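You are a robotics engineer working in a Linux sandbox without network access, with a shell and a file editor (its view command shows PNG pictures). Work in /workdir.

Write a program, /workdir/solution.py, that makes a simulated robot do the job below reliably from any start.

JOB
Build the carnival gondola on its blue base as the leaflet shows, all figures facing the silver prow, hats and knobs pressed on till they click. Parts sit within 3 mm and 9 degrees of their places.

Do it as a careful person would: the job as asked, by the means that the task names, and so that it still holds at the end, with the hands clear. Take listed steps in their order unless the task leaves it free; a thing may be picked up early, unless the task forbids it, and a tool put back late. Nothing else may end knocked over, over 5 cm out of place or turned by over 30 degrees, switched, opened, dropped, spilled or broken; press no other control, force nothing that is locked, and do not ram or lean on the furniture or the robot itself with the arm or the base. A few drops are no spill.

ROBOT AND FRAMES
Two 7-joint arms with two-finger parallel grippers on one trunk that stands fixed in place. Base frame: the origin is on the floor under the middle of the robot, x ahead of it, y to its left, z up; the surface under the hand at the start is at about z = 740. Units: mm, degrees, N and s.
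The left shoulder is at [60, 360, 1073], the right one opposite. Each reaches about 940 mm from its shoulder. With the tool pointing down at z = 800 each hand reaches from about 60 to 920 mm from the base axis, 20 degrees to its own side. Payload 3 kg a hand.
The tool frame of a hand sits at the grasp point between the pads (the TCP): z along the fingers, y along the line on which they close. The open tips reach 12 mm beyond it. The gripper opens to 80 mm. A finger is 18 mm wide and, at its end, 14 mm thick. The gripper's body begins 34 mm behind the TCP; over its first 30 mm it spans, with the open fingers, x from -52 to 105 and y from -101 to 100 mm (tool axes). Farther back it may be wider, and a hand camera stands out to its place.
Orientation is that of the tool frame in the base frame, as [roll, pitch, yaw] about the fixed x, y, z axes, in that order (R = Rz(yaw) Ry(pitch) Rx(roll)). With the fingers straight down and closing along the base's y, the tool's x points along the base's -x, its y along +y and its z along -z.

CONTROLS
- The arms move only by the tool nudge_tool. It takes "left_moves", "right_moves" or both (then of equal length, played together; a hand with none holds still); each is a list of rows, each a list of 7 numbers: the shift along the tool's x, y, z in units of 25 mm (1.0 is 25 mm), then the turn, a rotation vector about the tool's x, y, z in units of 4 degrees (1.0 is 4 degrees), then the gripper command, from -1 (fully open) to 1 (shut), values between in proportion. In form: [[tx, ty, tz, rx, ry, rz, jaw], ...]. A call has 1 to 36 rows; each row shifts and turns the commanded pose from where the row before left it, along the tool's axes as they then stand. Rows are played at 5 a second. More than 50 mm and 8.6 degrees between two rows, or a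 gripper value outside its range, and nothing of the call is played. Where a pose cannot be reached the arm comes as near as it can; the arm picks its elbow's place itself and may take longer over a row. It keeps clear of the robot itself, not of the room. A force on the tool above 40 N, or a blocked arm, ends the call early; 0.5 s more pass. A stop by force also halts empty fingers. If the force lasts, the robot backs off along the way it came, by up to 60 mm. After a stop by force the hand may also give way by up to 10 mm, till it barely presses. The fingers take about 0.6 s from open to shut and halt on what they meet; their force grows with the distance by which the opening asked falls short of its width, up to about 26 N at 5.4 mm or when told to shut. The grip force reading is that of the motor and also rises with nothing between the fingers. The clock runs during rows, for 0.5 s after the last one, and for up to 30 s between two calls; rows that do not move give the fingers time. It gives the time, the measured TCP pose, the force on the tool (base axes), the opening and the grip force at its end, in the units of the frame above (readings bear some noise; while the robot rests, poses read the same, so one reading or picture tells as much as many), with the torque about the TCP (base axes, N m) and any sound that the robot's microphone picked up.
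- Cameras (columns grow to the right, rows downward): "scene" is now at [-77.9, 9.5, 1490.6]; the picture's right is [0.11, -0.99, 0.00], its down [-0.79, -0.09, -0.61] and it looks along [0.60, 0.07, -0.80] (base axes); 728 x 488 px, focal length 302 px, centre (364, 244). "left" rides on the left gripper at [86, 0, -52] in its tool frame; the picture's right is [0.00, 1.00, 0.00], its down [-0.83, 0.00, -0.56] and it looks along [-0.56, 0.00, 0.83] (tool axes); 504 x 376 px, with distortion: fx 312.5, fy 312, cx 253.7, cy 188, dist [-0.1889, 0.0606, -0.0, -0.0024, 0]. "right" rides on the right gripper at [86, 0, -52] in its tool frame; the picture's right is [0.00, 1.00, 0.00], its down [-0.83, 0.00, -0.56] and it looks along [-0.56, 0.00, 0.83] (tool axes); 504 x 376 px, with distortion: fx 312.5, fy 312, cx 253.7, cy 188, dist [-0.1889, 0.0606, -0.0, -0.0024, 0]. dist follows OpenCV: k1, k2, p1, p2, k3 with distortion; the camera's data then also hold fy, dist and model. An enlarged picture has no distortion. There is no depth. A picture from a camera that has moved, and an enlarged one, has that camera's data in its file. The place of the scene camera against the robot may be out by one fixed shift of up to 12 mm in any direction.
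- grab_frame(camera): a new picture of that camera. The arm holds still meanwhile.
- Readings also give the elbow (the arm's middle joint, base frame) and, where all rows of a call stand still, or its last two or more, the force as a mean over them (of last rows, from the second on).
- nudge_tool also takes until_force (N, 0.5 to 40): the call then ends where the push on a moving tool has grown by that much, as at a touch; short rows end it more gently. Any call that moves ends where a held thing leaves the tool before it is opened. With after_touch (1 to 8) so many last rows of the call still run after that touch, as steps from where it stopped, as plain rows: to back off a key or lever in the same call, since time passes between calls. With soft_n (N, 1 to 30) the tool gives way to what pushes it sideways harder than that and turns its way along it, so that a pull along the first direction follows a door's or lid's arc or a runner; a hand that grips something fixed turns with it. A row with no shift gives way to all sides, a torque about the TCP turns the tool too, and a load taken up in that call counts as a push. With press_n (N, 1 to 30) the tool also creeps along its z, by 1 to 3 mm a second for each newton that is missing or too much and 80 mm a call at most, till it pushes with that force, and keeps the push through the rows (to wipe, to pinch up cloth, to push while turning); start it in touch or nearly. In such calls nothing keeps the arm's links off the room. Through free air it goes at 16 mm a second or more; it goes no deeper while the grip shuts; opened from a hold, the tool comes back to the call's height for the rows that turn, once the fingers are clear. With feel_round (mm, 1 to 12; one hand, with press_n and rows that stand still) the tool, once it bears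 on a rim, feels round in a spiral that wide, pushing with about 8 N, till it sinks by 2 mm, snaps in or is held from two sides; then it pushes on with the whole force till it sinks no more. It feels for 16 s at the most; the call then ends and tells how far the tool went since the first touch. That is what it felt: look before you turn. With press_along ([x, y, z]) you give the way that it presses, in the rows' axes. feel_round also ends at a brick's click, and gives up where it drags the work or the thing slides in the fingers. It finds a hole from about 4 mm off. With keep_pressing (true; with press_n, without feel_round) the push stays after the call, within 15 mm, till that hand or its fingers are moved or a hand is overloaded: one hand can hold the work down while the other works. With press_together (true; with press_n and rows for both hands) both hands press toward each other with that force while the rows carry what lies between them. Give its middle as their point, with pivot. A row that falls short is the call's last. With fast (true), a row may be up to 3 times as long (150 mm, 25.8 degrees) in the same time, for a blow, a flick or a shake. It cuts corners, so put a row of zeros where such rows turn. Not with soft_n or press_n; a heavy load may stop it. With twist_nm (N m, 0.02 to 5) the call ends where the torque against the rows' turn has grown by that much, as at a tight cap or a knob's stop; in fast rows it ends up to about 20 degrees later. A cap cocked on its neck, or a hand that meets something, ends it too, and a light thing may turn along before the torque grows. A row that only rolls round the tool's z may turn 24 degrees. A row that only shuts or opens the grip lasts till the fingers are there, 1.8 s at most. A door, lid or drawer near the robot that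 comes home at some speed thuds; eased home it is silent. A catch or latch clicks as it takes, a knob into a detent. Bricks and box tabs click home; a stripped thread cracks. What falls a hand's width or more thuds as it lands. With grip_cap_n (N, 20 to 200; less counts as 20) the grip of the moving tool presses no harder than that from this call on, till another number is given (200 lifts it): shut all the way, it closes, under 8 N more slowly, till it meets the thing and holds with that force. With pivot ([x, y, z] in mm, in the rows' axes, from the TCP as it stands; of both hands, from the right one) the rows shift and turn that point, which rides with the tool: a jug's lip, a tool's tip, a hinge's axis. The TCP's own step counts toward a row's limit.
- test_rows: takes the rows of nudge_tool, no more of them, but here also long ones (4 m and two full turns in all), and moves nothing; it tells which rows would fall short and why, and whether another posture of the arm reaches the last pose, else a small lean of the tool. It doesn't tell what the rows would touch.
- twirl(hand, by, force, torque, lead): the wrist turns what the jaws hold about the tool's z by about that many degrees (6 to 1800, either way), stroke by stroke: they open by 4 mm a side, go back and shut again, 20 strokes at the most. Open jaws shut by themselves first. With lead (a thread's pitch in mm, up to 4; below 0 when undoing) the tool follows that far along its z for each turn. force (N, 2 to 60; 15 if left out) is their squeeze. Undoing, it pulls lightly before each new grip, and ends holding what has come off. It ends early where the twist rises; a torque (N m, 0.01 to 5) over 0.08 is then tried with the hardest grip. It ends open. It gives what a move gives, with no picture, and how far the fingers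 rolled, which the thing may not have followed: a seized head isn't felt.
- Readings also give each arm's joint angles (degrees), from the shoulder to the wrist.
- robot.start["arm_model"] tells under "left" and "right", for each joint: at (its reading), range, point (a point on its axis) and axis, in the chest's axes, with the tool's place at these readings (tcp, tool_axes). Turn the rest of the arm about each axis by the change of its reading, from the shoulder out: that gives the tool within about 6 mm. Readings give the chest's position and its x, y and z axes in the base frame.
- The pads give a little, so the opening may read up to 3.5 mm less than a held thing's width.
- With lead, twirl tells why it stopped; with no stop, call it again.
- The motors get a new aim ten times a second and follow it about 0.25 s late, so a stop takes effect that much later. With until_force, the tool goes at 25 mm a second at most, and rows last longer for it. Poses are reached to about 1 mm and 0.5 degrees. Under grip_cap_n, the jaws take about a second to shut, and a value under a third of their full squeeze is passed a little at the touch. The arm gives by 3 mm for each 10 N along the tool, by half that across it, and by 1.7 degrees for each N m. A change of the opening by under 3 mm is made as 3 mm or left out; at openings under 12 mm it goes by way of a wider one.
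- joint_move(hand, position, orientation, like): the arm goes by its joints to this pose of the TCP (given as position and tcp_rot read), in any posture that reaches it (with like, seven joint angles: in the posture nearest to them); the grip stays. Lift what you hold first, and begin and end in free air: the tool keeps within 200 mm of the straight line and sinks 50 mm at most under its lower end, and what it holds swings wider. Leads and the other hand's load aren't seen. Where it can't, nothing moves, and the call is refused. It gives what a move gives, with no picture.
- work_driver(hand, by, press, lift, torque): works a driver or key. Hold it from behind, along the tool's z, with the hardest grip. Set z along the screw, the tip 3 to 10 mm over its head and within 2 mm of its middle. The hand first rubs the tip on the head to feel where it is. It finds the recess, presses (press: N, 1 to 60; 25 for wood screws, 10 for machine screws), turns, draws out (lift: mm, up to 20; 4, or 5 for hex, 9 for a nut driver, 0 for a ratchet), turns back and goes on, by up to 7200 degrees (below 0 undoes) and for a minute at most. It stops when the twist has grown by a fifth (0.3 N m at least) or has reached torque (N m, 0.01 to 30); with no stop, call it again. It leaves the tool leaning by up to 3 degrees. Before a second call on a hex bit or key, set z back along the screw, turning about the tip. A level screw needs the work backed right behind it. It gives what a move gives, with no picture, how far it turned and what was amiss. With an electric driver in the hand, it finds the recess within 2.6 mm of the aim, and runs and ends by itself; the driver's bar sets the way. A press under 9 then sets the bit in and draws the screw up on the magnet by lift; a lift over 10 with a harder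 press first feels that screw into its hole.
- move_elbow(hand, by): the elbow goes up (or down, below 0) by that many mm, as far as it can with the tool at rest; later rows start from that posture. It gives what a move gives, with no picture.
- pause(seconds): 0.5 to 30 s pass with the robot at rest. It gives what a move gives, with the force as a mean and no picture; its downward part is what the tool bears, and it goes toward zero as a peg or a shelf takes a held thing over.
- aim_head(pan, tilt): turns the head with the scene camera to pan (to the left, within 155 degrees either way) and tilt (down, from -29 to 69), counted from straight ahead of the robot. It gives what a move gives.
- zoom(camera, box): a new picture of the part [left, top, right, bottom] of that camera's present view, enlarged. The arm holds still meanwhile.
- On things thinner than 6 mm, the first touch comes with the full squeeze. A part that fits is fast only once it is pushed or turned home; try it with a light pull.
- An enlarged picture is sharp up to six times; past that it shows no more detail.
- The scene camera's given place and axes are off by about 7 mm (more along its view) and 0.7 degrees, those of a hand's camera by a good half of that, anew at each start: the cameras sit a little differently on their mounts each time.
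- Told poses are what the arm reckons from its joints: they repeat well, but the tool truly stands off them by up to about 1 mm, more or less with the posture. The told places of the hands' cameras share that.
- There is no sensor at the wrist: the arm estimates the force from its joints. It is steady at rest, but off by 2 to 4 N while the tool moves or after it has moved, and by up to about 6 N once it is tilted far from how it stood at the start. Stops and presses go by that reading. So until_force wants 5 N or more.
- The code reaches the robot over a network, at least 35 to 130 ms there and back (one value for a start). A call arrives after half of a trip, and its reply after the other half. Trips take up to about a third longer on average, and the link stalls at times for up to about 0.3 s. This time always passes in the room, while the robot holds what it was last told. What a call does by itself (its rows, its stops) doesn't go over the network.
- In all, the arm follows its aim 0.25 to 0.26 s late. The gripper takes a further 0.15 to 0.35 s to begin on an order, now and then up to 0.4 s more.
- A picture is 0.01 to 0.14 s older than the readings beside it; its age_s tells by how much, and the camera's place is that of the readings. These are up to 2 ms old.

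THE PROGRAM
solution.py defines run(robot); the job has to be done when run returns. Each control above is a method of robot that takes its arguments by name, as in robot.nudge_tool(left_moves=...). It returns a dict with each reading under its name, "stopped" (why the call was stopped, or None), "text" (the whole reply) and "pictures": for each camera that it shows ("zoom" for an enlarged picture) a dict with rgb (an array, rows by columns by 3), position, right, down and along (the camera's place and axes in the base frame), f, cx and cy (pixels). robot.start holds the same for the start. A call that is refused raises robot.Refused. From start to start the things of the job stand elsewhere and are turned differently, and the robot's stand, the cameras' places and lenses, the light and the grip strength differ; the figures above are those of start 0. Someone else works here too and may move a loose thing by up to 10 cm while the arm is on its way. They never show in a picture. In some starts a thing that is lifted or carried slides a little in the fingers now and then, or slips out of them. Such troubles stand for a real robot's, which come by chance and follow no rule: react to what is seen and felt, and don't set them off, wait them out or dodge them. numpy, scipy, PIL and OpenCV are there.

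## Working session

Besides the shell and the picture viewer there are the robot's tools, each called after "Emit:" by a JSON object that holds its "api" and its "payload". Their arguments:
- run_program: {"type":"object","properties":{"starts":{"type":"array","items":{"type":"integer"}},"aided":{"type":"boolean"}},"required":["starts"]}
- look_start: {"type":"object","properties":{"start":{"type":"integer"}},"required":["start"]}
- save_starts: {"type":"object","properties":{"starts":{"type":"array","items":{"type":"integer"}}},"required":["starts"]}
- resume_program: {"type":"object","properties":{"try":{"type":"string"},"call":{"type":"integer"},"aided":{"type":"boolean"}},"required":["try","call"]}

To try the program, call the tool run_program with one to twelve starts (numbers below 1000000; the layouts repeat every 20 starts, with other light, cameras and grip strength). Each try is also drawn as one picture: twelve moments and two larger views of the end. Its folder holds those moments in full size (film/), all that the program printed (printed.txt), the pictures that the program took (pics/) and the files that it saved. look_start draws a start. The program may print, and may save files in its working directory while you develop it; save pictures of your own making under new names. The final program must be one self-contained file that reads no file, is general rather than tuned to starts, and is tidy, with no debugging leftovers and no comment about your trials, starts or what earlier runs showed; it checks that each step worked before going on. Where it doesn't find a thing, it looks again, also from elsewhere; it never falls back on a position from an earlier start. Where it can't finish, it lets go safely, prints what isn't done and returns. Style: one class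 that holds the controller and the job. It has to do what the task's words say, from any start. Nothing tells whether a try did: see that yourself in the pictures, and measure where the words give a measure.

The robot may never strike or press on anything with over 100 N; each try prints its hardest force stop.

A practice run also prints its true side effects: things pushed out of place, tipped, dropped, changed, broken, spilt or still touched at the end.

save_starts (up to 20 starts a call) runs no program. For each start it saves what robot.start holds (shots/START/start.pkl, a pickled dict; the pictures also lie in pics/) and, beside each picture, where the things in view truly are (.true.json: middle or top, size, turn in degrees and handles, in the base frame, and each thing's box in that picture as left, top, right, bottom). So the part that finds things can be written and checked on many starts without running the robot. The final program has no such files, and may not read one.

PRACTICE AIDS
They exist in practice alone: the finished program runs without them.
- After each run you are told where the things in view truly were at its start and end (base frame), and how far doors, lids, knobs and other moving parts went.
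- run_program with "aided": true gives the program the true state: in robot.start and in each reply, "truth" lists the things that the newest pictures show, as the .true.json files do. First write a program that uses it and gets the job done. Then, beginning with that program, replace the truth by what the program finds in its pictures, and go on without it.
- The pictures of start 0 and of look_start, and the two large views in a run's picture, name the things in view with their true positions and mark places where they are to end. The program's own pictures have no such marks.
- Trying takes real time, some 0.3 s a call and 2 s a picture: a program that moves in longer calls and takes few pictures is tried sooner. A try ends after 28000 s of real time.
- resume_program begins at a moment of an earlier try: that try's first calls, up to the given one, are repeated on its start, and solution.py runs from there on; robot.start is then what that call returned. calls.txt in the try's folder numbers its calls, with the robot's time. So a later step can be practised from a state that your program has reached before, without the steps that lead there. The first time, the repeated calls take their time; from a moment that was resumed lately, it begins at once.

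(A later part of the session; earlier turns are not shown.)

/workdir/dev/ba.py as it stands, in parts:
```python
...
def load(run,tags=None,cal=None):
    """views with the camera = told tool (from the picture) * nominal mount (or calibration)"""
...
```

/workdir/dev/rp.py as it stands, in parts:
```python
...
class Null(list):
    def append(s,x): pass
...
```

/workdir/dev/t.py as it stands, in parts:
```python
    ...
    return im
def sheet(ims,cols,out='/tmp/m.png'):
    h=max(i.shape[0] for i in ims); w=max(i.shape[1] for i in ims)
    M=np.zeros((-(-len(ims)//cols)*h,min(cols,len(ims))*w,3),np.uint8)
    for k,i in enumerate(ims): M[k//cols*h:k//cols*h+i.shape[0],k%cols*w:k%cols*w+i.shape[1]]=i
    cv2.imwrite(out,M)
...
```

Emit:
{"api": "run_program", "payload": {"starts": [200,201,202,203,204,205,206,207,208,209]}}

```text
start 200: the program ran to its end; ended at 1135 s after 747 calls; force stops 0; side effects: none; picture: runs/029_start200/film.png
truly, at the start (base frame, mm): gondola hull middle [389.0, 73.0, 773.0], turned -81.0 degrees; red seat middle [553.0, 463.0, 766.0], turned 57.0 degrees; pink lady figure middle [377.0, 273.0, 776.0], turned -52.0 degrees; purple gentleman figure middle [634.0, 384.0, 765.0], turned 30.0 degrees; striped gondolier figure middle [490.0, 332.0, 776.0], turned 160.0 degrees; silver prow comb middle [583.0, -219.0, 793.0], turned -90.0 degrees; gold stern curl middle [523.0, -210.0, 783.0], turned -90.0 degrees; wooden oar middle [463.0, -229.0, 797.0], turned -90.0 degrees; little lantern middle [664.0, -273.0, 764.0], turned 150.0 degrees; red striped pole middle [533.0, -315.0, 810.0], turned -90.0 degrees; blue striped pole middle [468.0, -315.0, 810.0], turned -90.0 degrees; straw hat middle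 [626.0, 304.0, 752.0], turned 29.0 degrees; black hat middle [533.0, 379.0, 757.0], turned -90.0 degrees; gold knob middle [658.0, -308.0, 747.0], turned 66.0 degrees; gondola leaflet middle [831.0, -6.0, 873.0], turned -92.0 degrees; canal base middle [533.0, 30.0, 763.0], turned -90.0 degrees
truly, at the end (base frame, mm): gondola hull middle [525.0, 30.0, 789.0], turned -90.0 degrees; red seat middle [525.0, 67.0, 796.0], turned -90.0 degrees; pink lady figure middle [525.0, 63.0, 812.0], turned -89.0 degrees; purple gentleman figure middle [525.0, 2.0, 800.0], turned -90.0 degrees; striped gondolier figure middle [525.0, 110.0, 823.0], turned -90.0 degrees; silver prow comb middle [525.0, -98.0, 827.0], turned -90.0 degrees; gold stern curl middle [524.0, 148.0, 817.0], turned -90.0 degrees; wooden oar middle [487.0, 143.0, 796.0], turned -90.0 degrees; little lantern middle [525.0, -55.0, 807.0], turned -90.0 degrees; red striped pole middle [580.0, 65.0, 809.0], turned -48.0 degrees; blue striped pole middle [580.0, -10.0, 809.0], turned -61.0 degrees; straw hat middle [525.0, 110.0, 847.0], turned -38.0 degrees; black hat middle [524.0, -2.0, 826.0], turned -91.0 degrees; gold knob middle [580.0, -10.0, 868.0], turned 31.0 degrees; gold knob middle [580.0, 65.0, 868.0], turned 18.0 degrees; red tape gun middle [487.0, -736.0, 769.0], turned 10.0 degrees
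Trouble: the fingers missed the straw hat
The gondola is built.

start 201: the program ran to its end; ended at 2725 s after 1136 calls; force stops 0; side effects: none; picture: runs/029_start201/film.png
truly, at the start (base frame, mm): gondola hull middle [446.0, -120.0, 773.0], turned -90.0 degrees; red seat middle [587.0, 309.0, 767.0], turned 125.0 degrees; pink lady figure middle [679.0, 96.0, 765.0], turned 124.0 degrees; purple gentleman figure middle [404.0, 81.0, 776.0], turned 56.0 degrees; striped gondolier figure middle [462.0, 245.0, 776.0], turned -105.0 degrees; silver prow comb middle [633.0, -369.0, 793.0], turned -90.0 degrees; gold stern curl middle [573.0, -360.0, 783.0], turned -90.0 degrees; wooden oar middle [513.0, -379.0, 797.0], turned -90.0 degrees; little lantern middle [485.0, -339.0, 775.0], turned 131.0 degrees; red striped pole middle [583.0, -465.0, 810.0], turned -90.0 degrees; blue striped pole middle [518.0, -465.0, 810.0], turned -90.0 degrees; straw hat middle [404.0, 140.0, 756.0], turned -14.0 degrees; black hat middle [583.0, 229.0, 757.0], turned -90.0 degrees; gold knob middle [596.0, -369.0, 758.0], turned 5.0 degrees; gold knob middle [606.0, -404.0, 758.0], turned -26.0 degrees; gondola work board middle [508.0, -120.0, 754.0], turned -90.0 degrees
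truly, at the end (base frame, mm): gondola hull middle [575.0, -120.0, 789.0], turned -90.0 degrees; red seat middle [575.0, -83.0, 796.0], turned -90.0 degrees; pink lady figure middle [575.0, -86.0, 812.0], turned -91.0 degrees; purple gentleman figure middle [576.0, -148.0, 800.0], turned -89.0 degrees; striped gondolier figure middle [575.0, -40.0, 823.0], turned -90.0 degrees; silver prow comb middle [576.0, -248.0, 827.0], turned -90.0 degrees; gold stern curl middle [575.0, -1.0, 817.0], turned -90.0 degrees; wooden oar middle [537.0, -7.0, 796.0], turned -90.0 degrees; little lantern middle [575.0, -205.0, 807.0], turned 0.0 degrees; red striped pole middle [630.0, -85.0, 809.0], turned -41.0 degrees; blue striped pole middle [630.0, -159.0, 809.0], turned -59.0 degrees; straw hat middle [575.0, -40.0, 847.0], turned -45.0 degrees; black hat middle [576.0, -151.0, 825.0], turned -91.0 degrees; gold knob middle [630.0, -85.0, 868.0], turned -95.0 degrees
Trouble: the lantern does not go in
The gondola is built.

start 202: the program ran to its end; ended at 990 s after 682 calls; force stops 0; side effects: none; picture: runs/029_start202/film.png
truly, at the start (base frame, mm): gondola hull middle [396.0, -20.0, 773.0], turned -90.0 degrees; red seat middle [417.0, 293.0, 772.0], turned -95.0 degrees; pink lady figure middle [435.0, 333.0, 776.0], turned 91.0 degrees; purple gentleman figure middle [328.0, 161.0, 776.0], turned 84.0 degrees; striped gondolier figure middle [339.0, 77.0, 776.0], turned -129.0 degrees; silver prow comb middle [583.0, -269.0, 793.0], turned -90.0 degrees; gold stern curl middle [523.0, -260.0, 783.0], turned -90.0 degrees; wooden oar middle [463.0, -279.0, 797.0], turned -90.0 degrees; little lantern middle [615.0, -318.0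, 775.0], turned -77.0 degrees; red striped pole middle [533.0, -365.0, 810.0], turned -90.0 degrees; blue striped pole middle [468.0, -365.0, 810.0], turned -90.0 degrees; straw hat middle [600.0, 244.0, 756.0], turned 1.0 degrees; black hat middle [533.0, 329.0, 757.0], turned -90.0 degrees; gold knob middle [399.0, -363.0, 758.0], turned 32.0 degrees; gold knob middle [429.0, -255.0, 758.0], turned -157.0 degrees; canal base middle [533.0, -20.0, 763.0], turned -90.0 degrees
truly, at the end (base frame, mm): gondola hull middle [525.0, -20.0, 789.0], turned -90.0 degrees; red seat middle [526.0, 17.0, 796.0], turned -90.0 degrees; pink lady figure middle [526.0, 14.0, 812.0], turned -88.0 degrees; purple gentleman figure middle [526.0, -48.0, 800.0], turned -90.0 degrees; striped gondolier figure middle [526.0, 60.0, 823.0], turned -90.0 degrees; silver prow comb middle [525.0, -148.0, 827.0], turned -90.0 degrees; gold stern curl middle [525.0, 99.0, 817.0], turned -90.0 degrees; wooden oar middle [487.0, 93.0, 796.0], turned -90.0 degrees; little lantern middle [525.0, -105.0, 807.0], turned -90.0 degrees; red striped pole middle [580.0, 15.0, 809.0], turned -55.0 degrees; blue striped pole middle [580.0, -59.0, 809.0], turned -50.0 degrees; straw hat middle [526.0, 60.0, 847.0], turned -11.0 degrees; black hat middle [526.0, -51.0, 825.0], turned -90.0 degrees; gold knob middle [580.0, 15.0, 868.0], turned 33.0 degrees; red tape gun middle [487.0, -786.0, 769.0], turned 10.0 degrees
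The gondola is built.

start 203: the program ran to its end; ended at 1194 s after 760 calls; force stops 0; side effects: none; picture: runs/029_start203/film.png
truly, at the start (base frame, mm): gondola hull middle [396.0, 30.0, 773.0], turned -90.0 degrees; red seat middle [653.0, 357.0, 755.0], turned 134.0 degrees; pink lady figure middle [608.0, 283.0, 776.0], turned 97.0 degrees; purple gentleman figure middle [452.0, 313.0, 776.0], turned -73.0 degrees; striped gondolier figure middle [532.0, 461.0, 765.0], turned 27.0 degrees; silver prow comb middle [583.0, -219.0, 793.0], turned -90.0 degrees; gold stern curl middle [523.0, -210.0, 783.0], turned -90.0 degrees; wooden oar middle [463.0, -229.0, 797.0], turned -90.0 degrees; little lantern middle [560.0, -247.0, 775.0], turned -72.0 degrees; red striped pole middle [533.0, -315.0, 810.0], turned -90.0 degrees; blue striped pole middle [468.0, -315.0, 810.0], turned -90.0 degrees; straw hat middle [324.0, 204.0, 756.0], turned -28.0 degrees; black hat middle [533.0, 379.0, 757.0], turned -90.0 degrees; gold knob middle [494.0, -239.0, 758.0], turned -106.0 degrees; gold knob middle [508.0, -308.0, 758.0], turned -34.0 degrees; canal base middle [533.0, 30.0, 763.0], turned -90.0 degrees
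truly, at the end (base frame, mm): gondola hull middle [526.0, 30.0, 789.0], turned -90.0 degrees; red seat middle [526.0, 67.0, 796.0], turned -90.0 degrees; pink lady figure middle [526.0, 63.0, 812.0], turned -90.0 degrees; purple gentleman figure middle [526.0, 2.0, 800.0], turned -90.0 degrees; striped gondolier figure middle [526.0, 110.0, 823.0], turned -89.0 degrees; silver prow comb middle [524.0, -98.0, 827.0], turned -90.0 degrees; gold stern curl middle [526.0, 148.0, 817.0], turned -90.0 degrees; wooden oar middle [487.0, 143.0, 796.0], turned -90.0 degrees; little lantern middle [525.0, -55.0, 807.0], turned 1.0 degrees; red striped pole middle [580.0, 66.0, 809.0], turned -44.0 degrees; blue striped pole middle [580.0, -10.0, 809.0], turned -60.0 degrees; straw hat middle [526.0, 110.0, 847.0], turned -59.0 degrees; black hat middle [526.0, -1.0, 826.0], turned -90.0 degrees; gold knob middle [580.0, 66.0, 868.0], turned 31.0 degrees; gold knob middle [580.0, -10.0, 868.0], turned 65.0 degrees; red tape gun middle [487.0, -736.0, 769.0], turned 10.0 degrees
The gondola is built.

start 204: the program ran to its end; ended at 1143 s after 747 calls; force stops 0; side effects: none; picture: runs/029_start204/film.png
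truly, at the start (base frame, mm): gondola hull middle [496.0, -20.0, 773.0], turned -90.0 degrees; red seat middle [438.0, 119.0, 772.0], turned 6.0 degrees; pink lady figure middle [652.0, 202.0, 776.0], turned 104.0 degrees; purple gentleman figure middle [640.0, 385.0, 776.0], turned -23.0 degrees; striped gondolier figure middle [536.0, 295.0, 776.0], turned -150.0 degrees; silver prow comb middle [683.0, -269.0, 793.0], turned -90.0 degrees; gold stern curl middle [623.0, -260.0, 783.0], turned -90.0 degrees; wooden oar middle [563.0, -279.0, 797.0], turned -90.0 degrees; little lantern middle [735.0, -355.0, 764.0], turned -20.0 degrees; red striped pole middle [633.0, -365.0, 810.0], turned -90.0 degrees; blue striped pole middle [568.0, -365.0, 810.0], turned -90.0 degrees; straw hat middle [600.0, 226.0, 756.0], turned 97.0 degrees; black hat middle [633.0, 329.0, 757.0], turned -90.0 degrees; gold knob middle [774.0, -247.0, 747.0], turned -179.0 degrees; gold knob middle [619.0, -334.0, 758.0], turned 66.0 degrees; canal base middle [633.0, -20.0, 763.0], turned -90.0 degrees
truly, at the end (base frame, mm): gondola hull middle [625.0, -20.0, 789.0], turned -90.0 degrees; red seat middle [625.0, 17.0, 796.0], turned -90.0 degrees; pink lady figure middle [625.0, 14.0, 812.0], turned -90.0 degrees; purple gentleman figure middle [625.0, -48.0, 800.0], turned -93.0 degrees; striped gondolier figure middle [625.0, 60.0, 823.0], turned -90.0 degrees; silver prow comb middle [625.0, -148.0, 827.0], turned -90.0 degrees; gold stern curl middle [625.0, 98.0, 817.0], turned -90.0 degrees; wooden oar middle [587.0, 93.0, 796.0], turned -90.0 degrees; little lantern middle [624.0, -105.0, 807.0], turned 90.0 degrees; red striped pole middle [680.0, 15.0, 809.0],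 turned -53.0 degrees; blue striped pole middle [680.0, -60.0, 809.0], turned -51.0 degrees; straw hat middle [625.0, 60.0, 848.0], turned 85.0 degrees; black hat middle [625.0, -52.0, 825.0], turned -94.0 degrees; gold knob middle [680.0, 15.0, 868.0], turned -147.0 degrees
Trouble: the fingers missed the first knob
The gondola is built.

start 205: the program ran to its end; ended at 1164 s after 736 calls; force stops 0; side effects: none; picture: runs/029_start205/film.png
truly, at the start (base frame, mm): gondola hull middle [396.0, 30.0, 773.0], turned -90.0 degrees; red seat middle [421.0, 310.0, 772.0], turned 38.0 degrees; pink lady figure middle [464.0, 439.0, 776.0], turned 169.0 degrees; purple gentleman figure middle [383.0, 253.0, 776.0], turned -87.0 degrees; striped gondolier figure middle [652.0, 387.0, 749.0], turned -90.0 degrees; silver prow comb middle [583.0, -219.0, 793.0], turned -90.0 degrees; gold stern curl middle [523.0, -210.0, 783.0], turned -90.0 degrees; wooden oar middle [463.0, -229.0, 797.0], turned -90.0 degrees; little lantern middle [551.0, -246.0, 775.0], turned 88.0 degrees; red striped pole middle [533.0, -315.0, 810.0], turned -90.0 degrees; blue striped pole middle [468.0, -315.0, 810.0], turned -90.0 degrees; straw hat middle [684.0, 266.0, 745.0], turned 42.0 degrees; black hat middle [533.0, 379.0, 757.0], turned -90.0 degrees; gold knob middle [428.0, -189.0, 758.0], turned 66.0 degrees; gold knob middle [499.0, -268.0, 758.0], turned 84.0 degrees; gondola leaflet middle [792.0, -27.0, 873.0], turned -107.0 degrees
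truly, at the end (base frame, mm): gondola hull middle [525.0, 30.0, 789.0], turned -90.0 degrees; red seat middle [525.0, 67.0, 796.0], turned -90.0 degrees; pink lady figure middle [525.0, 64.0, 812.0], turned -89.0 degrees; purple gentleman figure middle [525.0, 2.0, 800.0], turned -91.0 degrees; striped gondolier figure middle [526.0, 110.0, 823.0], turned -92.0 degrees; silver prow comb middle [524.0, -98.0, 827.0], turned -90.0 degrees; gold stern curl middle [525.0, 148.0, 817.0], turned -90.0 degrees; wooden oar middle [487.0, 143.0, 796.0], turned -90.0 degrees; little lantern middle [525.0, -55.0, 807.0], turned 180.0 degrees; red striped pole middle [580.0, 65.0, 809.0], turned -60.0 degrees; blue striped pole middle [580.0, -10.0, 809.0], turned -69.0 degrees; straw hat middle [526.0, 110.0, 848.0], turned 22.0 degrees; black hat middle [525.0, -1.0, 825.0], turned -92.0 degrees; gold knob middle [580.0, -10.0, 868.0], turned 74.0 degrees; gold knob middle [580.0, 65.0, 868.0], turned 56.0 degrees; red tape gun middle [487.0, -736.0, 769.0], turned 10.0 degrees
The gondola is built.

start 206: the program ran to its end; ended at 1093 s after 722 calls; force stops 0; side effects: none; picture: runs/029_start206/film.png
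truly, at the start (base frame, mm): gondola hull middle [396.0, -20.0, 773.0], turned -90.0 degrees; red seat middle [444.0, 381.0, 772.0], turned -106.0 degrees; pink lady figure middle [310.0, 5.0, 776.0], turned 9.0 degrees; purple gentleman figure middle [616.0, 248.0, 776.0], turned 65.0 degrees; striped gondolier figure middle [339.0, 230.0, 776.0], turned 103.0 degrees; silver prow comb middle [583.0, -270.0, 793.0], turned -90.0 degrees; gold stern curl middle [523.0, -261.0, 783.0], turned -90.0 degrees; wooden oar middle [463.0, -280.0, 797.0], turned -90.0 degrees; little lantern middle [672.0, -302.0, 764.0], turned -153.0 degrees; red striped pole middle [533.0, -365.0, 810.0], turned -90.0 degrees; blue striped pole middle [468.0, -365.0, 810.0], turned -90.0 degrees; straw hat middle [705.0, 313.0, 745.0], turned -136.0 degrees; black hat middle [533.0, 329.0, 757.0], turned -90.0 degrees; gold knob middle [374.0, -289.0, 758.0], turned -11.0 degrees; gold knob middle [433.0, -362.0, 758.0], turned 169.0 degrees; gondola leaflet middle [843.0, 48.0, 873.0], turned -109.0 degrees
truly, at the end (base frame, mm): gondola hull middle [525.0, -20.0, 789.0], turned -90.0 degrees; red seat middle [526.0, 16.0, 796.0], turned -90.0 degrees; pink lady figure middle [526.0, 13.0, 812.0], turned -90.0 degrees; purple gentleman figure middle [525.0, -48.0, 800.0], turned -91.0 degrees; striped gondolier figure middle [525.0, 60.0, 823.0], turned -90.0 degrees; silver prow comb middle [525.0, -148.0, 827.0], turned -90.0 degrees; gold stern curl middle [525.0, 98.0, 817.0], turned -90.0 degrees; wooden oar middle [487.0, 93.0, 796.0], turned -90.0 degrees; little lantern middle [525.0, -105.0, 807.0], turned -89.0 degrees; red striped pole middle [580.0, 15.0, 809.0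], turned -64.0 degrees; blue striped pole middle [580.0, -60.0, 809.0], turned -78.0 degrees; straw hat middle [525.0, 60.0, 847.0], turned -165.0 degrees; black hat middle [525.0, -51.0, 826.0], turned -92.0 degrees; gold knob middle [580.0, -60.0, 868.0], turned -49.0 degrees; gold knob middle [580.0, 15.0, 869.0], turned 25.0 degrees; red tape gun middle [487.0, -786.0, 769.0], turned 10.0 degrees
Trouble: the black hat is not where it was
The gondola is built.

start 207: the program ran to its end; ended at 1320 s after 812 calls; force stops 0; side effects: none; picture: runs/029_start207/film.png
truly, at the start (base frame, mm): gondola hull middle [396.0, -20.0, 773.0], turned -90.0 degrees; red seat middle [338.0, 163.0, 772.0], turned -88.0 degrees; pink lady figure middle [408.0, 336.0, 776.0], turned -9.0 degrees; purple gentleman figure middle [509.0, 226.0, 776.0], turned -122.0 degrees; striped gondolier figure middle [534.0, 294.0, 776.0], turned -179.0 degrees; silver prow comb middle [583.0, -270.0, 793.0], turned -90.0 degrees; gold stern curl middle [523.0, -261.0, 783.0], turned -90.0 degrees; wooden oar middle [463.0, -280.0, 797.0], turned -90.0 degrees; little lantern middle [655.0, -231.0, 764.0], turned -178.0 degrees; red striped pole middle [533.0, -365.0, 810.0], turned -90.0 degrees; blue striped pole middle [468.0, -365.0, 810.0], turned -90.0 degrees; straw hat middle [407.0, 259.0, 756.0], turned 175.0 degrees; black hat middle [533.0, 329.0, 757.0], turned -90.0 degrees; gold knob middle [427.0, -267.0, 758.0], turned -88.0 degrees; gold knob middle [546.0, -277.0, 758.0], turned 121.0 degrees; canal base middle [533.0, -20.0, 763.0], turned -90.0 degrees
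truly, at the end (base frame, mm): gondola hull middle [525.0, -20.0, 789.0], turned -90.0 degrees; red seat middle [526.0, 16.0, 796.0], turned -90.0 degrees; pink lady figure middle [526.0, 13.0, 812.0], turned -89.0 degrees; purple gentleman figure middle [525.0, -48.0, 800.0], turned -91.0 degrees; striped gondolier figure middle [525.0, 60.0, 823.0], turned -89.0 degrees; silver prow comb middle [525.0, -149.0, 827.0], turned -90.0 degrees; gold stern curl middle [525.0, 98.0, 817.0], turned -89.0 degrees; wooden oar middle [488.0, 93.0, 796.0], turned -90.0 degrees; little lantern middle [525.0, -105.0, 807.0], turned 180.0 degrees; red striped pole middle [581.0, 15.0, 809.0], turned -53.0 degrees; blue striped pole middle [581.0, -60.0, 809.0], turned -49.0 degrees; straw hat middle [525.0, 60.0, 848.0], turned 160.0 degrees; black hat middle [525.0, -51.0, 826.0], turned -91.0 degrees; gold knob middle [581.0, 15.0, 868.0], turned 47.0 degrees; gold knob middle [581.0, -60.0, 868.0], turned -56.0 degrees; red tape gun middle [487.0, -786.0, 769.0], turned 10.0 degrees
Trouble: the arm fell short
Trouble: the fingers met something beside the first knob
The gondola is built.

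start 208: the program ran to its end; ended at 1431 s after 867 calls; force stops 0; side effects: none; picture: runs/029_start208/film.png
truly, at the start (base frame, mm): gondola hull middle [396.0, -20.0, 773.0], turned -90.0 degrees; red seat middle [595.0, 358.0, 772.0], turned -98.0 degrees; pink lady figure middle [344.0, 205.0, 776.0], turned -131.0 degrees; purple gentleman figure middle [434.0, 343.0, 776.0], turned -154.0 degrees; striped gondolier figure middle [334.0, 8.0, 776.0], turned -123.0 degrees; silver prow comb middle [583.0, -270.0, 793.0], turned -90.0 degrees; gold stern curl middle [523.0, -261.0, 783.0], turned -90.0 degrees; wooden oar middle [463.0, -280.0, 797.0], turned -90.0 degrees; little lantern middle [661.0, -249.0, 764.0], turned -67.0 degrees; red striped pole middle [533.0, -365.0, 810.0], turned -90.0 degrees; blue striped pole middle [468.0, -365.0, 810.0], turned -90.0 degrees; straw hat middle [665.0, 260.0, 745.0], turned -116.0 degrees; black hat middle [533.0, 329.0, 757.0], turned -90.0 degrees; gold knob middle [647.0, -302.0, 747.0], turned -76.0 degrees; gold knob middle [551.0, -229.0, 758.0], turned -19.0 degrees; canal base middle [533.0, -20.0, 763.0], turned -90.0 degrees
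truly, at the end (base frame, mm): gondola hull middle [525.0, -20.0, 789.0], turned -90.0 degrees; red seat middle [524.0, 18.0, 796.0], turned -90.0 degrees; pink lady figure middle [524.0, 15.0, 812.0], turned -90.0 degrees; purple gentleman figure middle [525.0, -47.0, 800.0], turned -91.0 degrees; striped gondolier figure middle [525.0, 60.0, 823.0], turned -90.0 degrees; silver prow comb middle [525.0, -148.0, 827.0], turned -90.0 degrees; gold stern curl middle [525.0, 99.0, 817.0], turned -90.0 degrees; wooden oar middle [487.0, 93.0, 796.0], turned -90.0 degrees; little lantern middle [525.0, -105.0, 807.0], turned -1.0 degrees; red striped pole middle [580.0, 15.0, 809.0], turned -67.0 degrees; blue striped pole middle [580.0, -60.0, 809.0], turned -64.0 degrees; straw hat middle [525.0, 60.0, 847.0], turned -131.0 degrees; black hat middle [525.0, -51.0, 825.0], turned -91.0 degrees; gold knob middle [580.0, 15.0, 868.0], turned -66.0 degrees; red tape gun middle [487.0, -786.0, 769.0], turned 10.0 degrees
The gondola is built.

start 209: the program ran to its end; ended at 1234 s after 835 calls; force stops 0; side effects: none; picture: runs/029_start209/film.png
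truly, at the start (base frame, mm): gondola hull middle [446.0, -20.0, 773.0], turned -90.0 degrees; red seat middle [531.0, 263.0, 772.0], turned -99.0 degrees; pink lady figure middle [706.0, 248.0, 749.0], turned 93.0 degrees; purple gentleman figure middle [442.0, 273.0, 776.0], turned 2.0 degrees; striped gondolier figure middle [417.0, 213.0, 776.0], turned -118.0 degrees; silver prow comb middle [633.0, -269.0, 793.0], turned -90.0 degrees; gold stern curl middle [573.0, -260.0, 783.0], turned -90.0 degrees; wooden oar middle [513.0, -279.0, 797.0], turned -90.0 degrees; little lantern middle [676.0, -351.0, 764.0], turned -142.0 degrees; red striped pole middle [583.0, -365.0, 810.0], turned -90.0 degrees; blue striped pole middle [518.0, -365.0, 810.0], turned -90.0 degrees; straw hat middle [612.0, 229.0, 756.0], turned 153.0 degrees; black hat middle [583.0, 329.0, 757.0], turned -90.0 degrees; gold knob middle [606.0, -239.0, 758.0], turned -78.0 degrees; gold knob middle [443.0, -285.0, 760.0], turned -90.0 degrees; gondola work board middle [508.0, -20.0, 754.0], turned -90.0 degrees
truly, at the end (base frame, mm): gondola hull middle [575.0, -20.0, 789.0], turned -90.0 degrees; red seat middle [576.0, 17.0, 796.0], turned -90.0 degrees; pink lady figure middle [575.0, 13.0, 812.0], turned -90.0 degrees; purple gentleman figure middle [575.0, -48.0, 800.0], turned -90.0 degrees; striped gondolier figure middle [576.0, 60.0, 823.0], turned -90.0 degrees; silver prow comb middle [575.0, -148.0, 827.0], turned -90.0 degrees; gold stern curl middle [576.0, 99.0, 817.0], turned -90.0 degrees; wooden oar middle [537.0, 94.0, 796.0], turned -90.0 degrees; red striped pole middle [630.0, 15.0, 809.0], turned -45.0 degrees; blue striped pole middle [630.0, -59.0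, 809.0], turned -69.0 degrees; straw hat middle [576.0, 60.0, 847.0], turned 163.0 degrees; black hat middle [576.0, -51.0, 826.0], turned -90.0 degrees; gold knob middle [630.0, 15.0, 868.0], turned -59.0 degrees
Trouble: the straw hat slipped out of the fingers
The gondola is built.
```

```bash
cd /workdir; cp solution.py /workdir/dev/final_029.py; ls runs/029_start201 runs/029_start201/film; ls runs/029_start201/pics | wc -l; ls runs/029_start201/pics | tail -20; tail -30 runs/029_start201/calls.txt | cut -c1-200
```

```text
runs/029_start201:
calls.txt
film
film.png
pics
printed.txt
solution.py

runs/029_start201/film:
00_0s.png
01_38s.png
02_154s.png
03_244s.png
04_373s.png
05_559s.png
06_956s.png
07_1351s.png
08_1773s.png
09_2072s.png
10_2422s.png
11_2725s.png
782
970_zoom.json
970_zoom.png
977_zoom.json
977_zoom.png
989_zoom.json
989_zoom.png
990_zoom.json
990_zoom.png
991_zoom.json
991_zoom.png
992_zoom.json
992_zoom.png
995_zoom.json
995_zoom.png
996_zoom.json
996_zoom.png
997_zoom.json
997_zoom.png
998_zoom.json
998_zoom.png
1107 2685.5 s nudge_tool
1108 2686.7 s pause
1109 2686.8 s zoom
1110 2686.8 s zoom
1111 2690.6 s joint_move
1112 2692.7 s joint_move
1113 2694.5 s joint_move
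1114 2695.5 s nudge_tool
1115 2697.6 s joint_move
1116 2698.6 s nudge_tool
1117 2699.9 s nudge_tool
1118 2702.5 s nudge_tool
1119 2704.1 s nudge_tool
1120 2705.7 s nudge_tool
1121 2707.8 s nudge_tool
1122 2712.2 s joint_move
1123 2713.9 s nudge_tool
1124 2715.1 s pause
1125 2715.2 s zoom
1126 2715.4 s zoom
1127 2715.5 s zoom
1128 2715.6 s zoom
1129 2718.4 s joint_move
1130 2719.6 s pause
1131 2719.7 s zoom
1132 2719.8 s zoom
1133 2719.8 s zoom
1134 2719.9 s zoom
1135 2723.1 s joint_move
1136 2725.1 s joint_move
```

View /workdir/runs/029_start201/film.png

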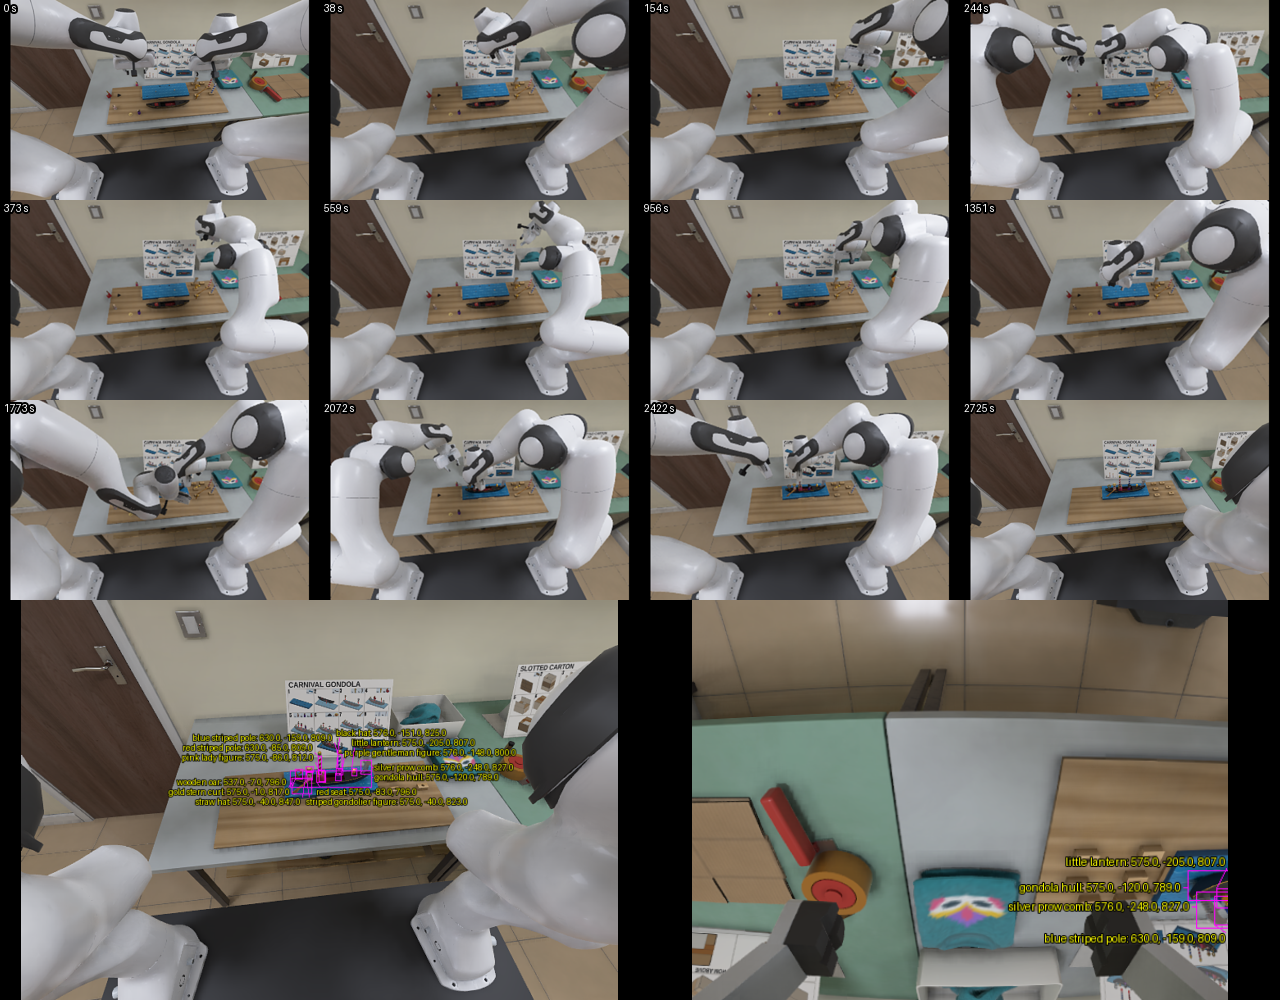

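```bash
cd /workdir && cat > dev/endpics.py <<'EOF'
import sys,glob,json,os,cv2,numpy as np
run=sys.argv[1]; starts=sys.argv[2:]
rows=[]
for s in starts:
    d=f'runs/{run}_start{s}/pics'
    fs=sorted(glob.glob(d+'/*_zoom.png'),key=lambda p:int(os.path.basename(p).split('_')[0]))
    last=[fs[-1]]; n=lambda p:int(os.path.basename(p).split('_')[0])
    for p in fs[-2::-1]:
        if n(last[-1])-n(p)==1: last.append(p)
        else: break
    tiles=[(cv2.imread(p),json.load(open(p[:-4]+'.json'))) for p in last]
    st=np.array([[-j['cx'],-j['cy']] for _,j in tiles]); st-=st.min(0)
    W,H=(st.max(0)+[504,376]).astype(int)+1
    im=np.zeros((H,W,3),np.uint8)
    for (t,j),(x,y) in zip(tiles,st.round().astype(int)): im[y:y+t.shape[0],x:x+t.shape[1]]=t[:H-y,:W-x]
    if tiles[0][1]['down'][2]>0: im=im[::-1,::-1].copy()
    k=min(760/W,500/H); im=cv2.resize(im,None,fx=k,fy=k,interpolation=cv2.INTER_AREA)
    o=np.zeros((500,760,3),np.uint8); o[:im.shape[0],:im.shape[1]]=im[:500,:760]
    cv2.putText(o,s,(5,25),0,0.9,(0,255,255),2); rows.append(o)
if len(rows)%2: rows.append(0*rows[0])
cv2.imwrite('/tmp/m.png',np.vstack([np.hstack(rows[i:i+2]) for i in range(0,len(rows),2)]))
EOF
python dev/endpics.py 029 201 202 204 208 209 200
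```

```text
(no output)
```

View /tmp/m.png

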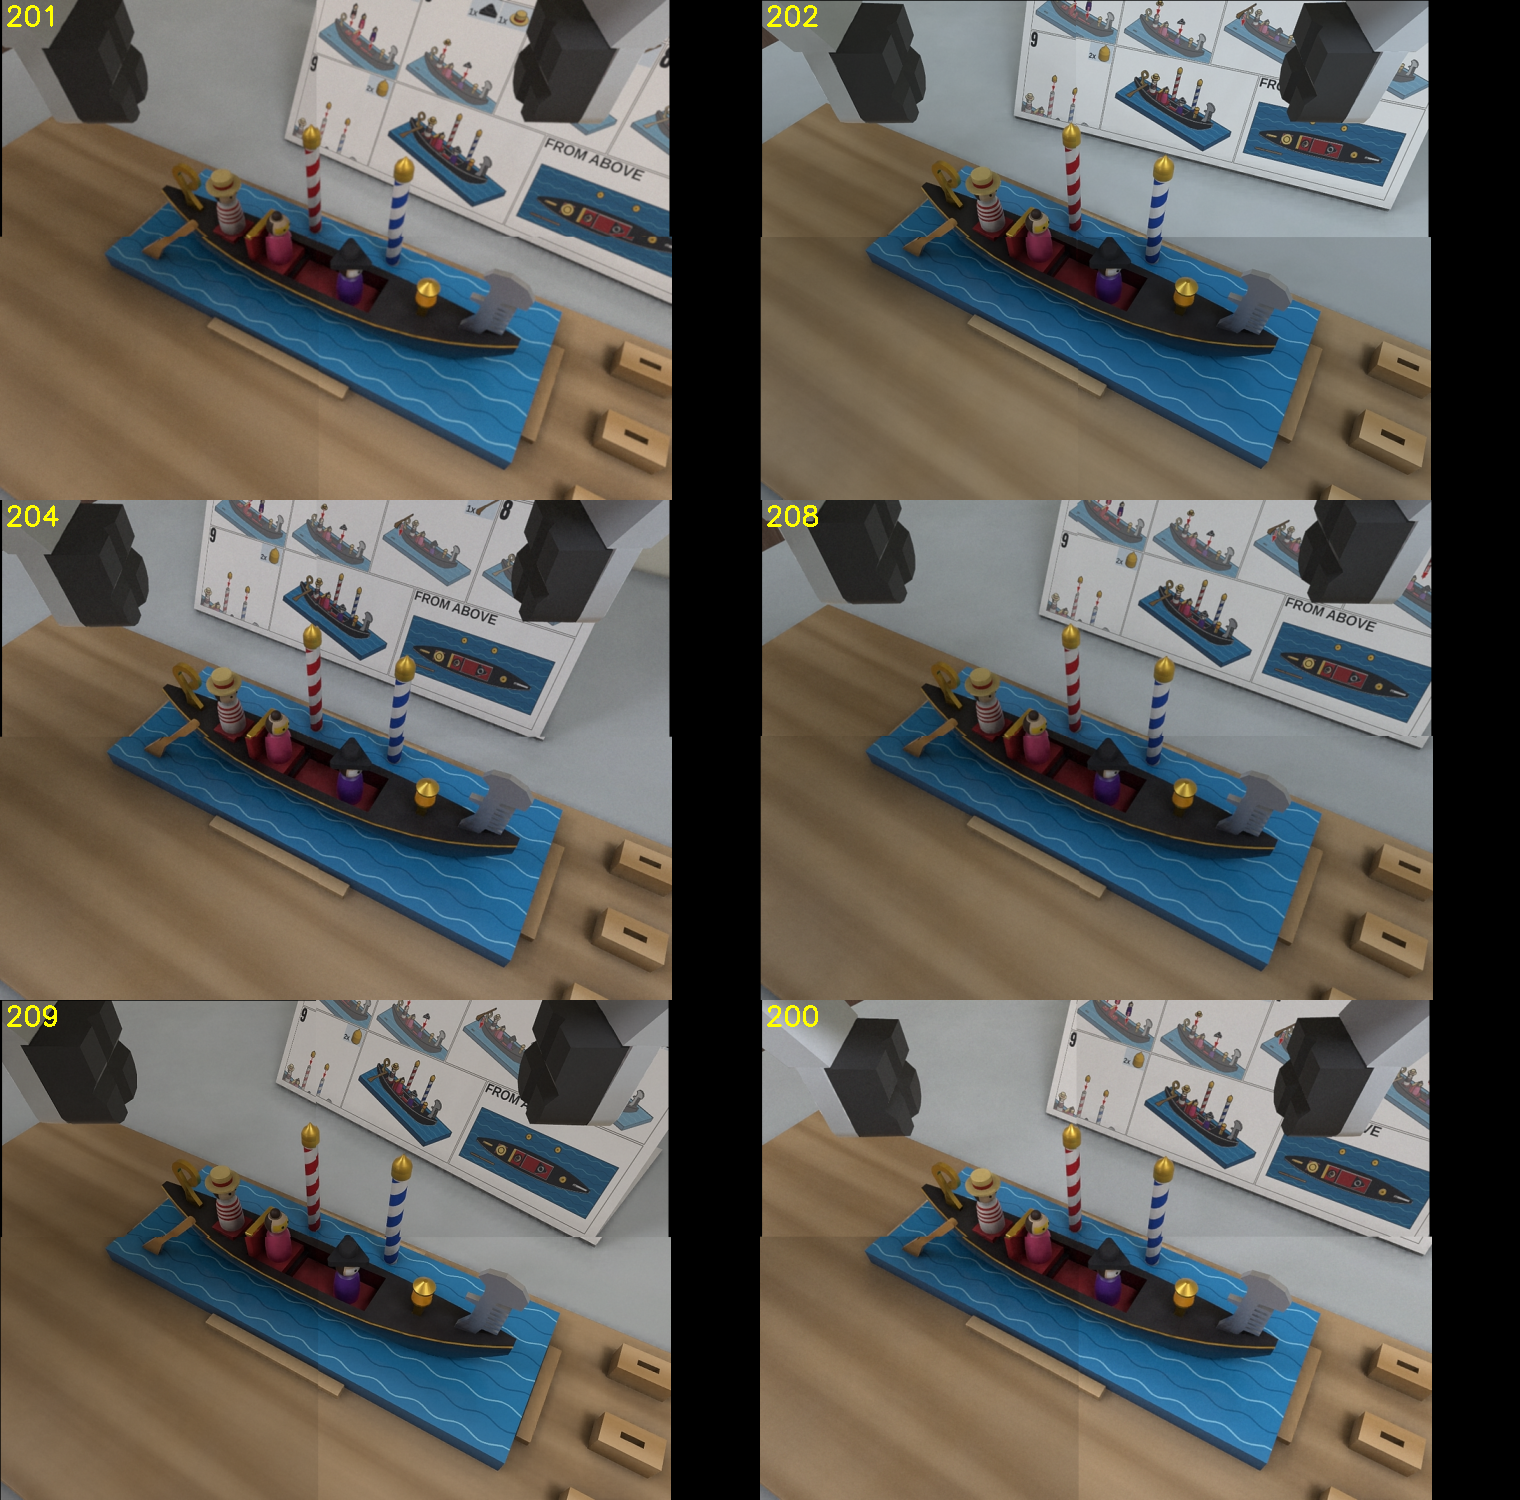

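```bash
cd /workdir && python - <<'EOF'
import cv2,numpy as np
im=cv2.imread('/tmp/m.png')
t=[cv2.resize(im[y+250:y+350,x+380:x+480],None,fx=4,fy=4,interpolation=cv2.INTER_CUBIC) for y in (0,500,1000) for x in (0,760)]
cv2.imwrite('/tmp/m2.png',np.vstack([np.hstack(t[:3]),np.hstack(t[3:])]))
EOF
awk '{t=$2; if (t-p>12) print p, $0; p=t}' runs/029_start201/calls.txt | head -80; cat runs/029_start201/printed.txt; cat dev/rp.py | head -40
```

```text
48.6 50 77.3 s joint_move
84.7 59 115.9 s nudge_tool
122.2 66 153.8 s joint_move
174.1 88 206.6 s joint_move
271.5 130 287.4 s joint_move
288.7 133 310.3 s nudge_tool
341.7 150 372.8 s nudge_tool
380.4 156 412.1 s joint_move
419.9 163 438.5 s joint_move
443.0 167 472.4 s nudge_tool
581.3 203 616.0 s joint_move
617.3 207 651.7 s joint_move
652.9 210 669.2 s joint_move
670.5 213 692.2 s joint_move
700.3 220 722.5 s joint_move
727.0 224 754.6 s nudge_tool
873.3 263 906.4 s joint_move
914.2 270 945.2 s nudge_tool
956.9 279 973.3 s joint_move
974.5 282 997.1 s joint_move
1022.0 291 1034.6 s zoom
1079.1 311 1111.4 s joint_move
1112.8 315 1144.9 s joint_move
1150.5 321 1170.2 s joint_move
1171.5 324 1196.0 s joint_move
1218.2 336 1230.3 s zoom
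1283.8 349 1318.1 s joint_move
1319.3 352 1351.2 s joint_move
1357.7 358 1377.5 s joint_move
1378.8 361 1404.0 s joint_move
1435.1 380 1466.7 s joint_move
1472.4 386 1504.6 s joint_move
1505.9 389 1522.6 s joint_move
1523.8 392 1548.5 s joint_move
1575.3 411 1596.4 s joint_move
1600.9 415 1625.0 s joint_move
Trouble: the lantern does not go in
The gondola is built.
"""python dev/rp.py RUN names.. : replays a run with its own solution.py; pickles state+arguments of those methods/functions to /tmp/snap/RUN/.
name! = only when it raises; name+ = also keep the pictures taken inside (third entry); part views are dropped unless name*"""
import os,sys,pickle,copy,shutil
os.environ['OMP_NUM_THREADS']=os.environ['OPENBLAS_NUM_THREADS']='1'
exec(open('/workdir/dev/t.py').read())
run=sys.argv[1]; out='/tmp/snap/'+run; os.makedirs(out,exist_ok=True); os.chdir(out)
G={'__name__':'sol'}; exec(compile(open('/workdir/runs/%s/solution.py'%run).read(),'sol','exec'),G); G['SHOW']=lambda *a:None
r=Replay(run); j=G['GondolaBuilder'](r)
class Null(list):
    def append(s,x): pass
if not any('+' in n for n in sys.argv[2:]): r.seen=Null()
only,todo=G['CASES'].get(int(run.split('start')[-1]),(None,{})); G['sabotage'](j,todo)
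if only:
    _add=j.add; j.add=lambda p:_add(p) if p.name in only else None
if '_recognise' not in G:
    _m=open('/workdir/dev/main.py').read(); exec(_m[_m.index('_recognise=recognise'):_m.index('def run(')].replace("'packed'","'tones'"),G)
def dump(a,full):
    keep=[(p,p.views) for p in j.parts if hasattr(p,'views')]
    for p,_ in keep:
        if not (full and any(p is x or p is getattr(x,'part',0) for x in a)): p.views=[]
    s=pickle.dumps(({k:v for k,v in j.__dict__.items() if k!='robot' and not callable(v)},a))
    for p,v in keep: p.views=v
    return s
def hook(name,flags,f):
    def g(*a):
        nm=[getattr(getattr(x,'part',x),'name') for x in a if isinstance(getattr(getattr(x,'part',x),'name',0),str)]
        path='%04d_%s_%s.pkl'%(r.n,name,'_'.join(nm[:2]).replace(' ','')); s=dump(a,'*' in flags); k=len(r.seen)
        if '!' not in flags: open(path,'wb').write(s)
        try: return f(*a)
        except Exception: open(path,'wb').write(s); raise
        finally:
            if '+' in flags: pickle.dump(r.seen[k:],open(path+'.calls','wb'))
    return g
for n in sys.argv[2:]:
    m=n.rstrip('!+*')
    if m in G: G[m]=hook(m,n,G[m])
    else: setattr(j,m,hook(m,n,getattr(j,m)))
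so=sys.stdout; sys.stdout=open('log.txt','w')
try: j.build()
except End as e: print(e,file=so)
```

View /tmp/m2.png

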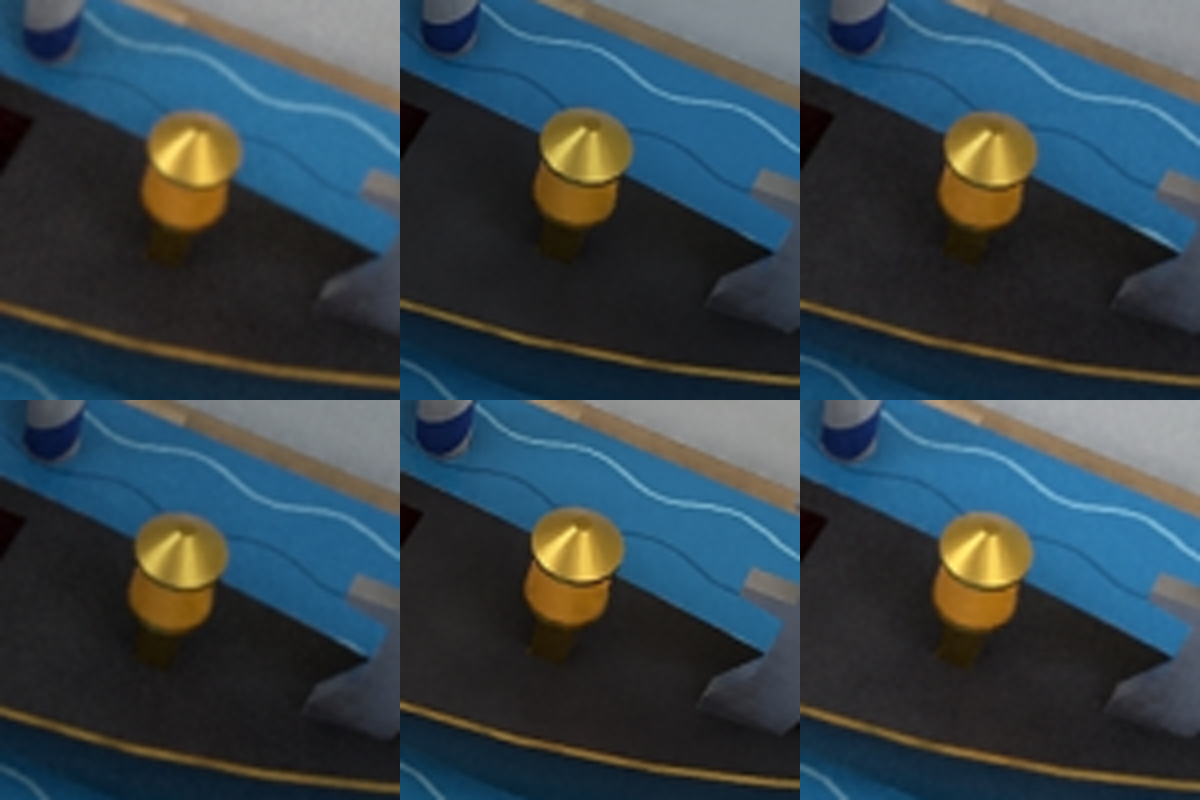

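```bash
cd /workdir && python - <<'EOF'
import cv2,numpy as np,glob,os
fs=sorted(glob.glob('runs/029_start201/pics/*_zoom.png'),key=lambda p:int(os.path.basename(p).split('_')[0]))
fs=[f for f in fs if 60<=int(os.path.basename(f).split('_')[0])<=425]
print(len(fs))
fs=fs[:154]
t=[]
for f in fs:
    im=cv2.resize(cv2.imread(f),(140,104),interpolation=cv2.INTER_AREA); cv2.putText(im,os.path.basename(f).split('_')[0],(2,12),0,0.4,(0,255,255),1); t.append(im)
while len(t)%14: t.append(0*t[0])
cv2.imwrite('/tmp/m.png',np.vstack([np.hstack(t[i:i+14]) for i in range(0,len(t),14)]))
EOF
```

```text
159
```

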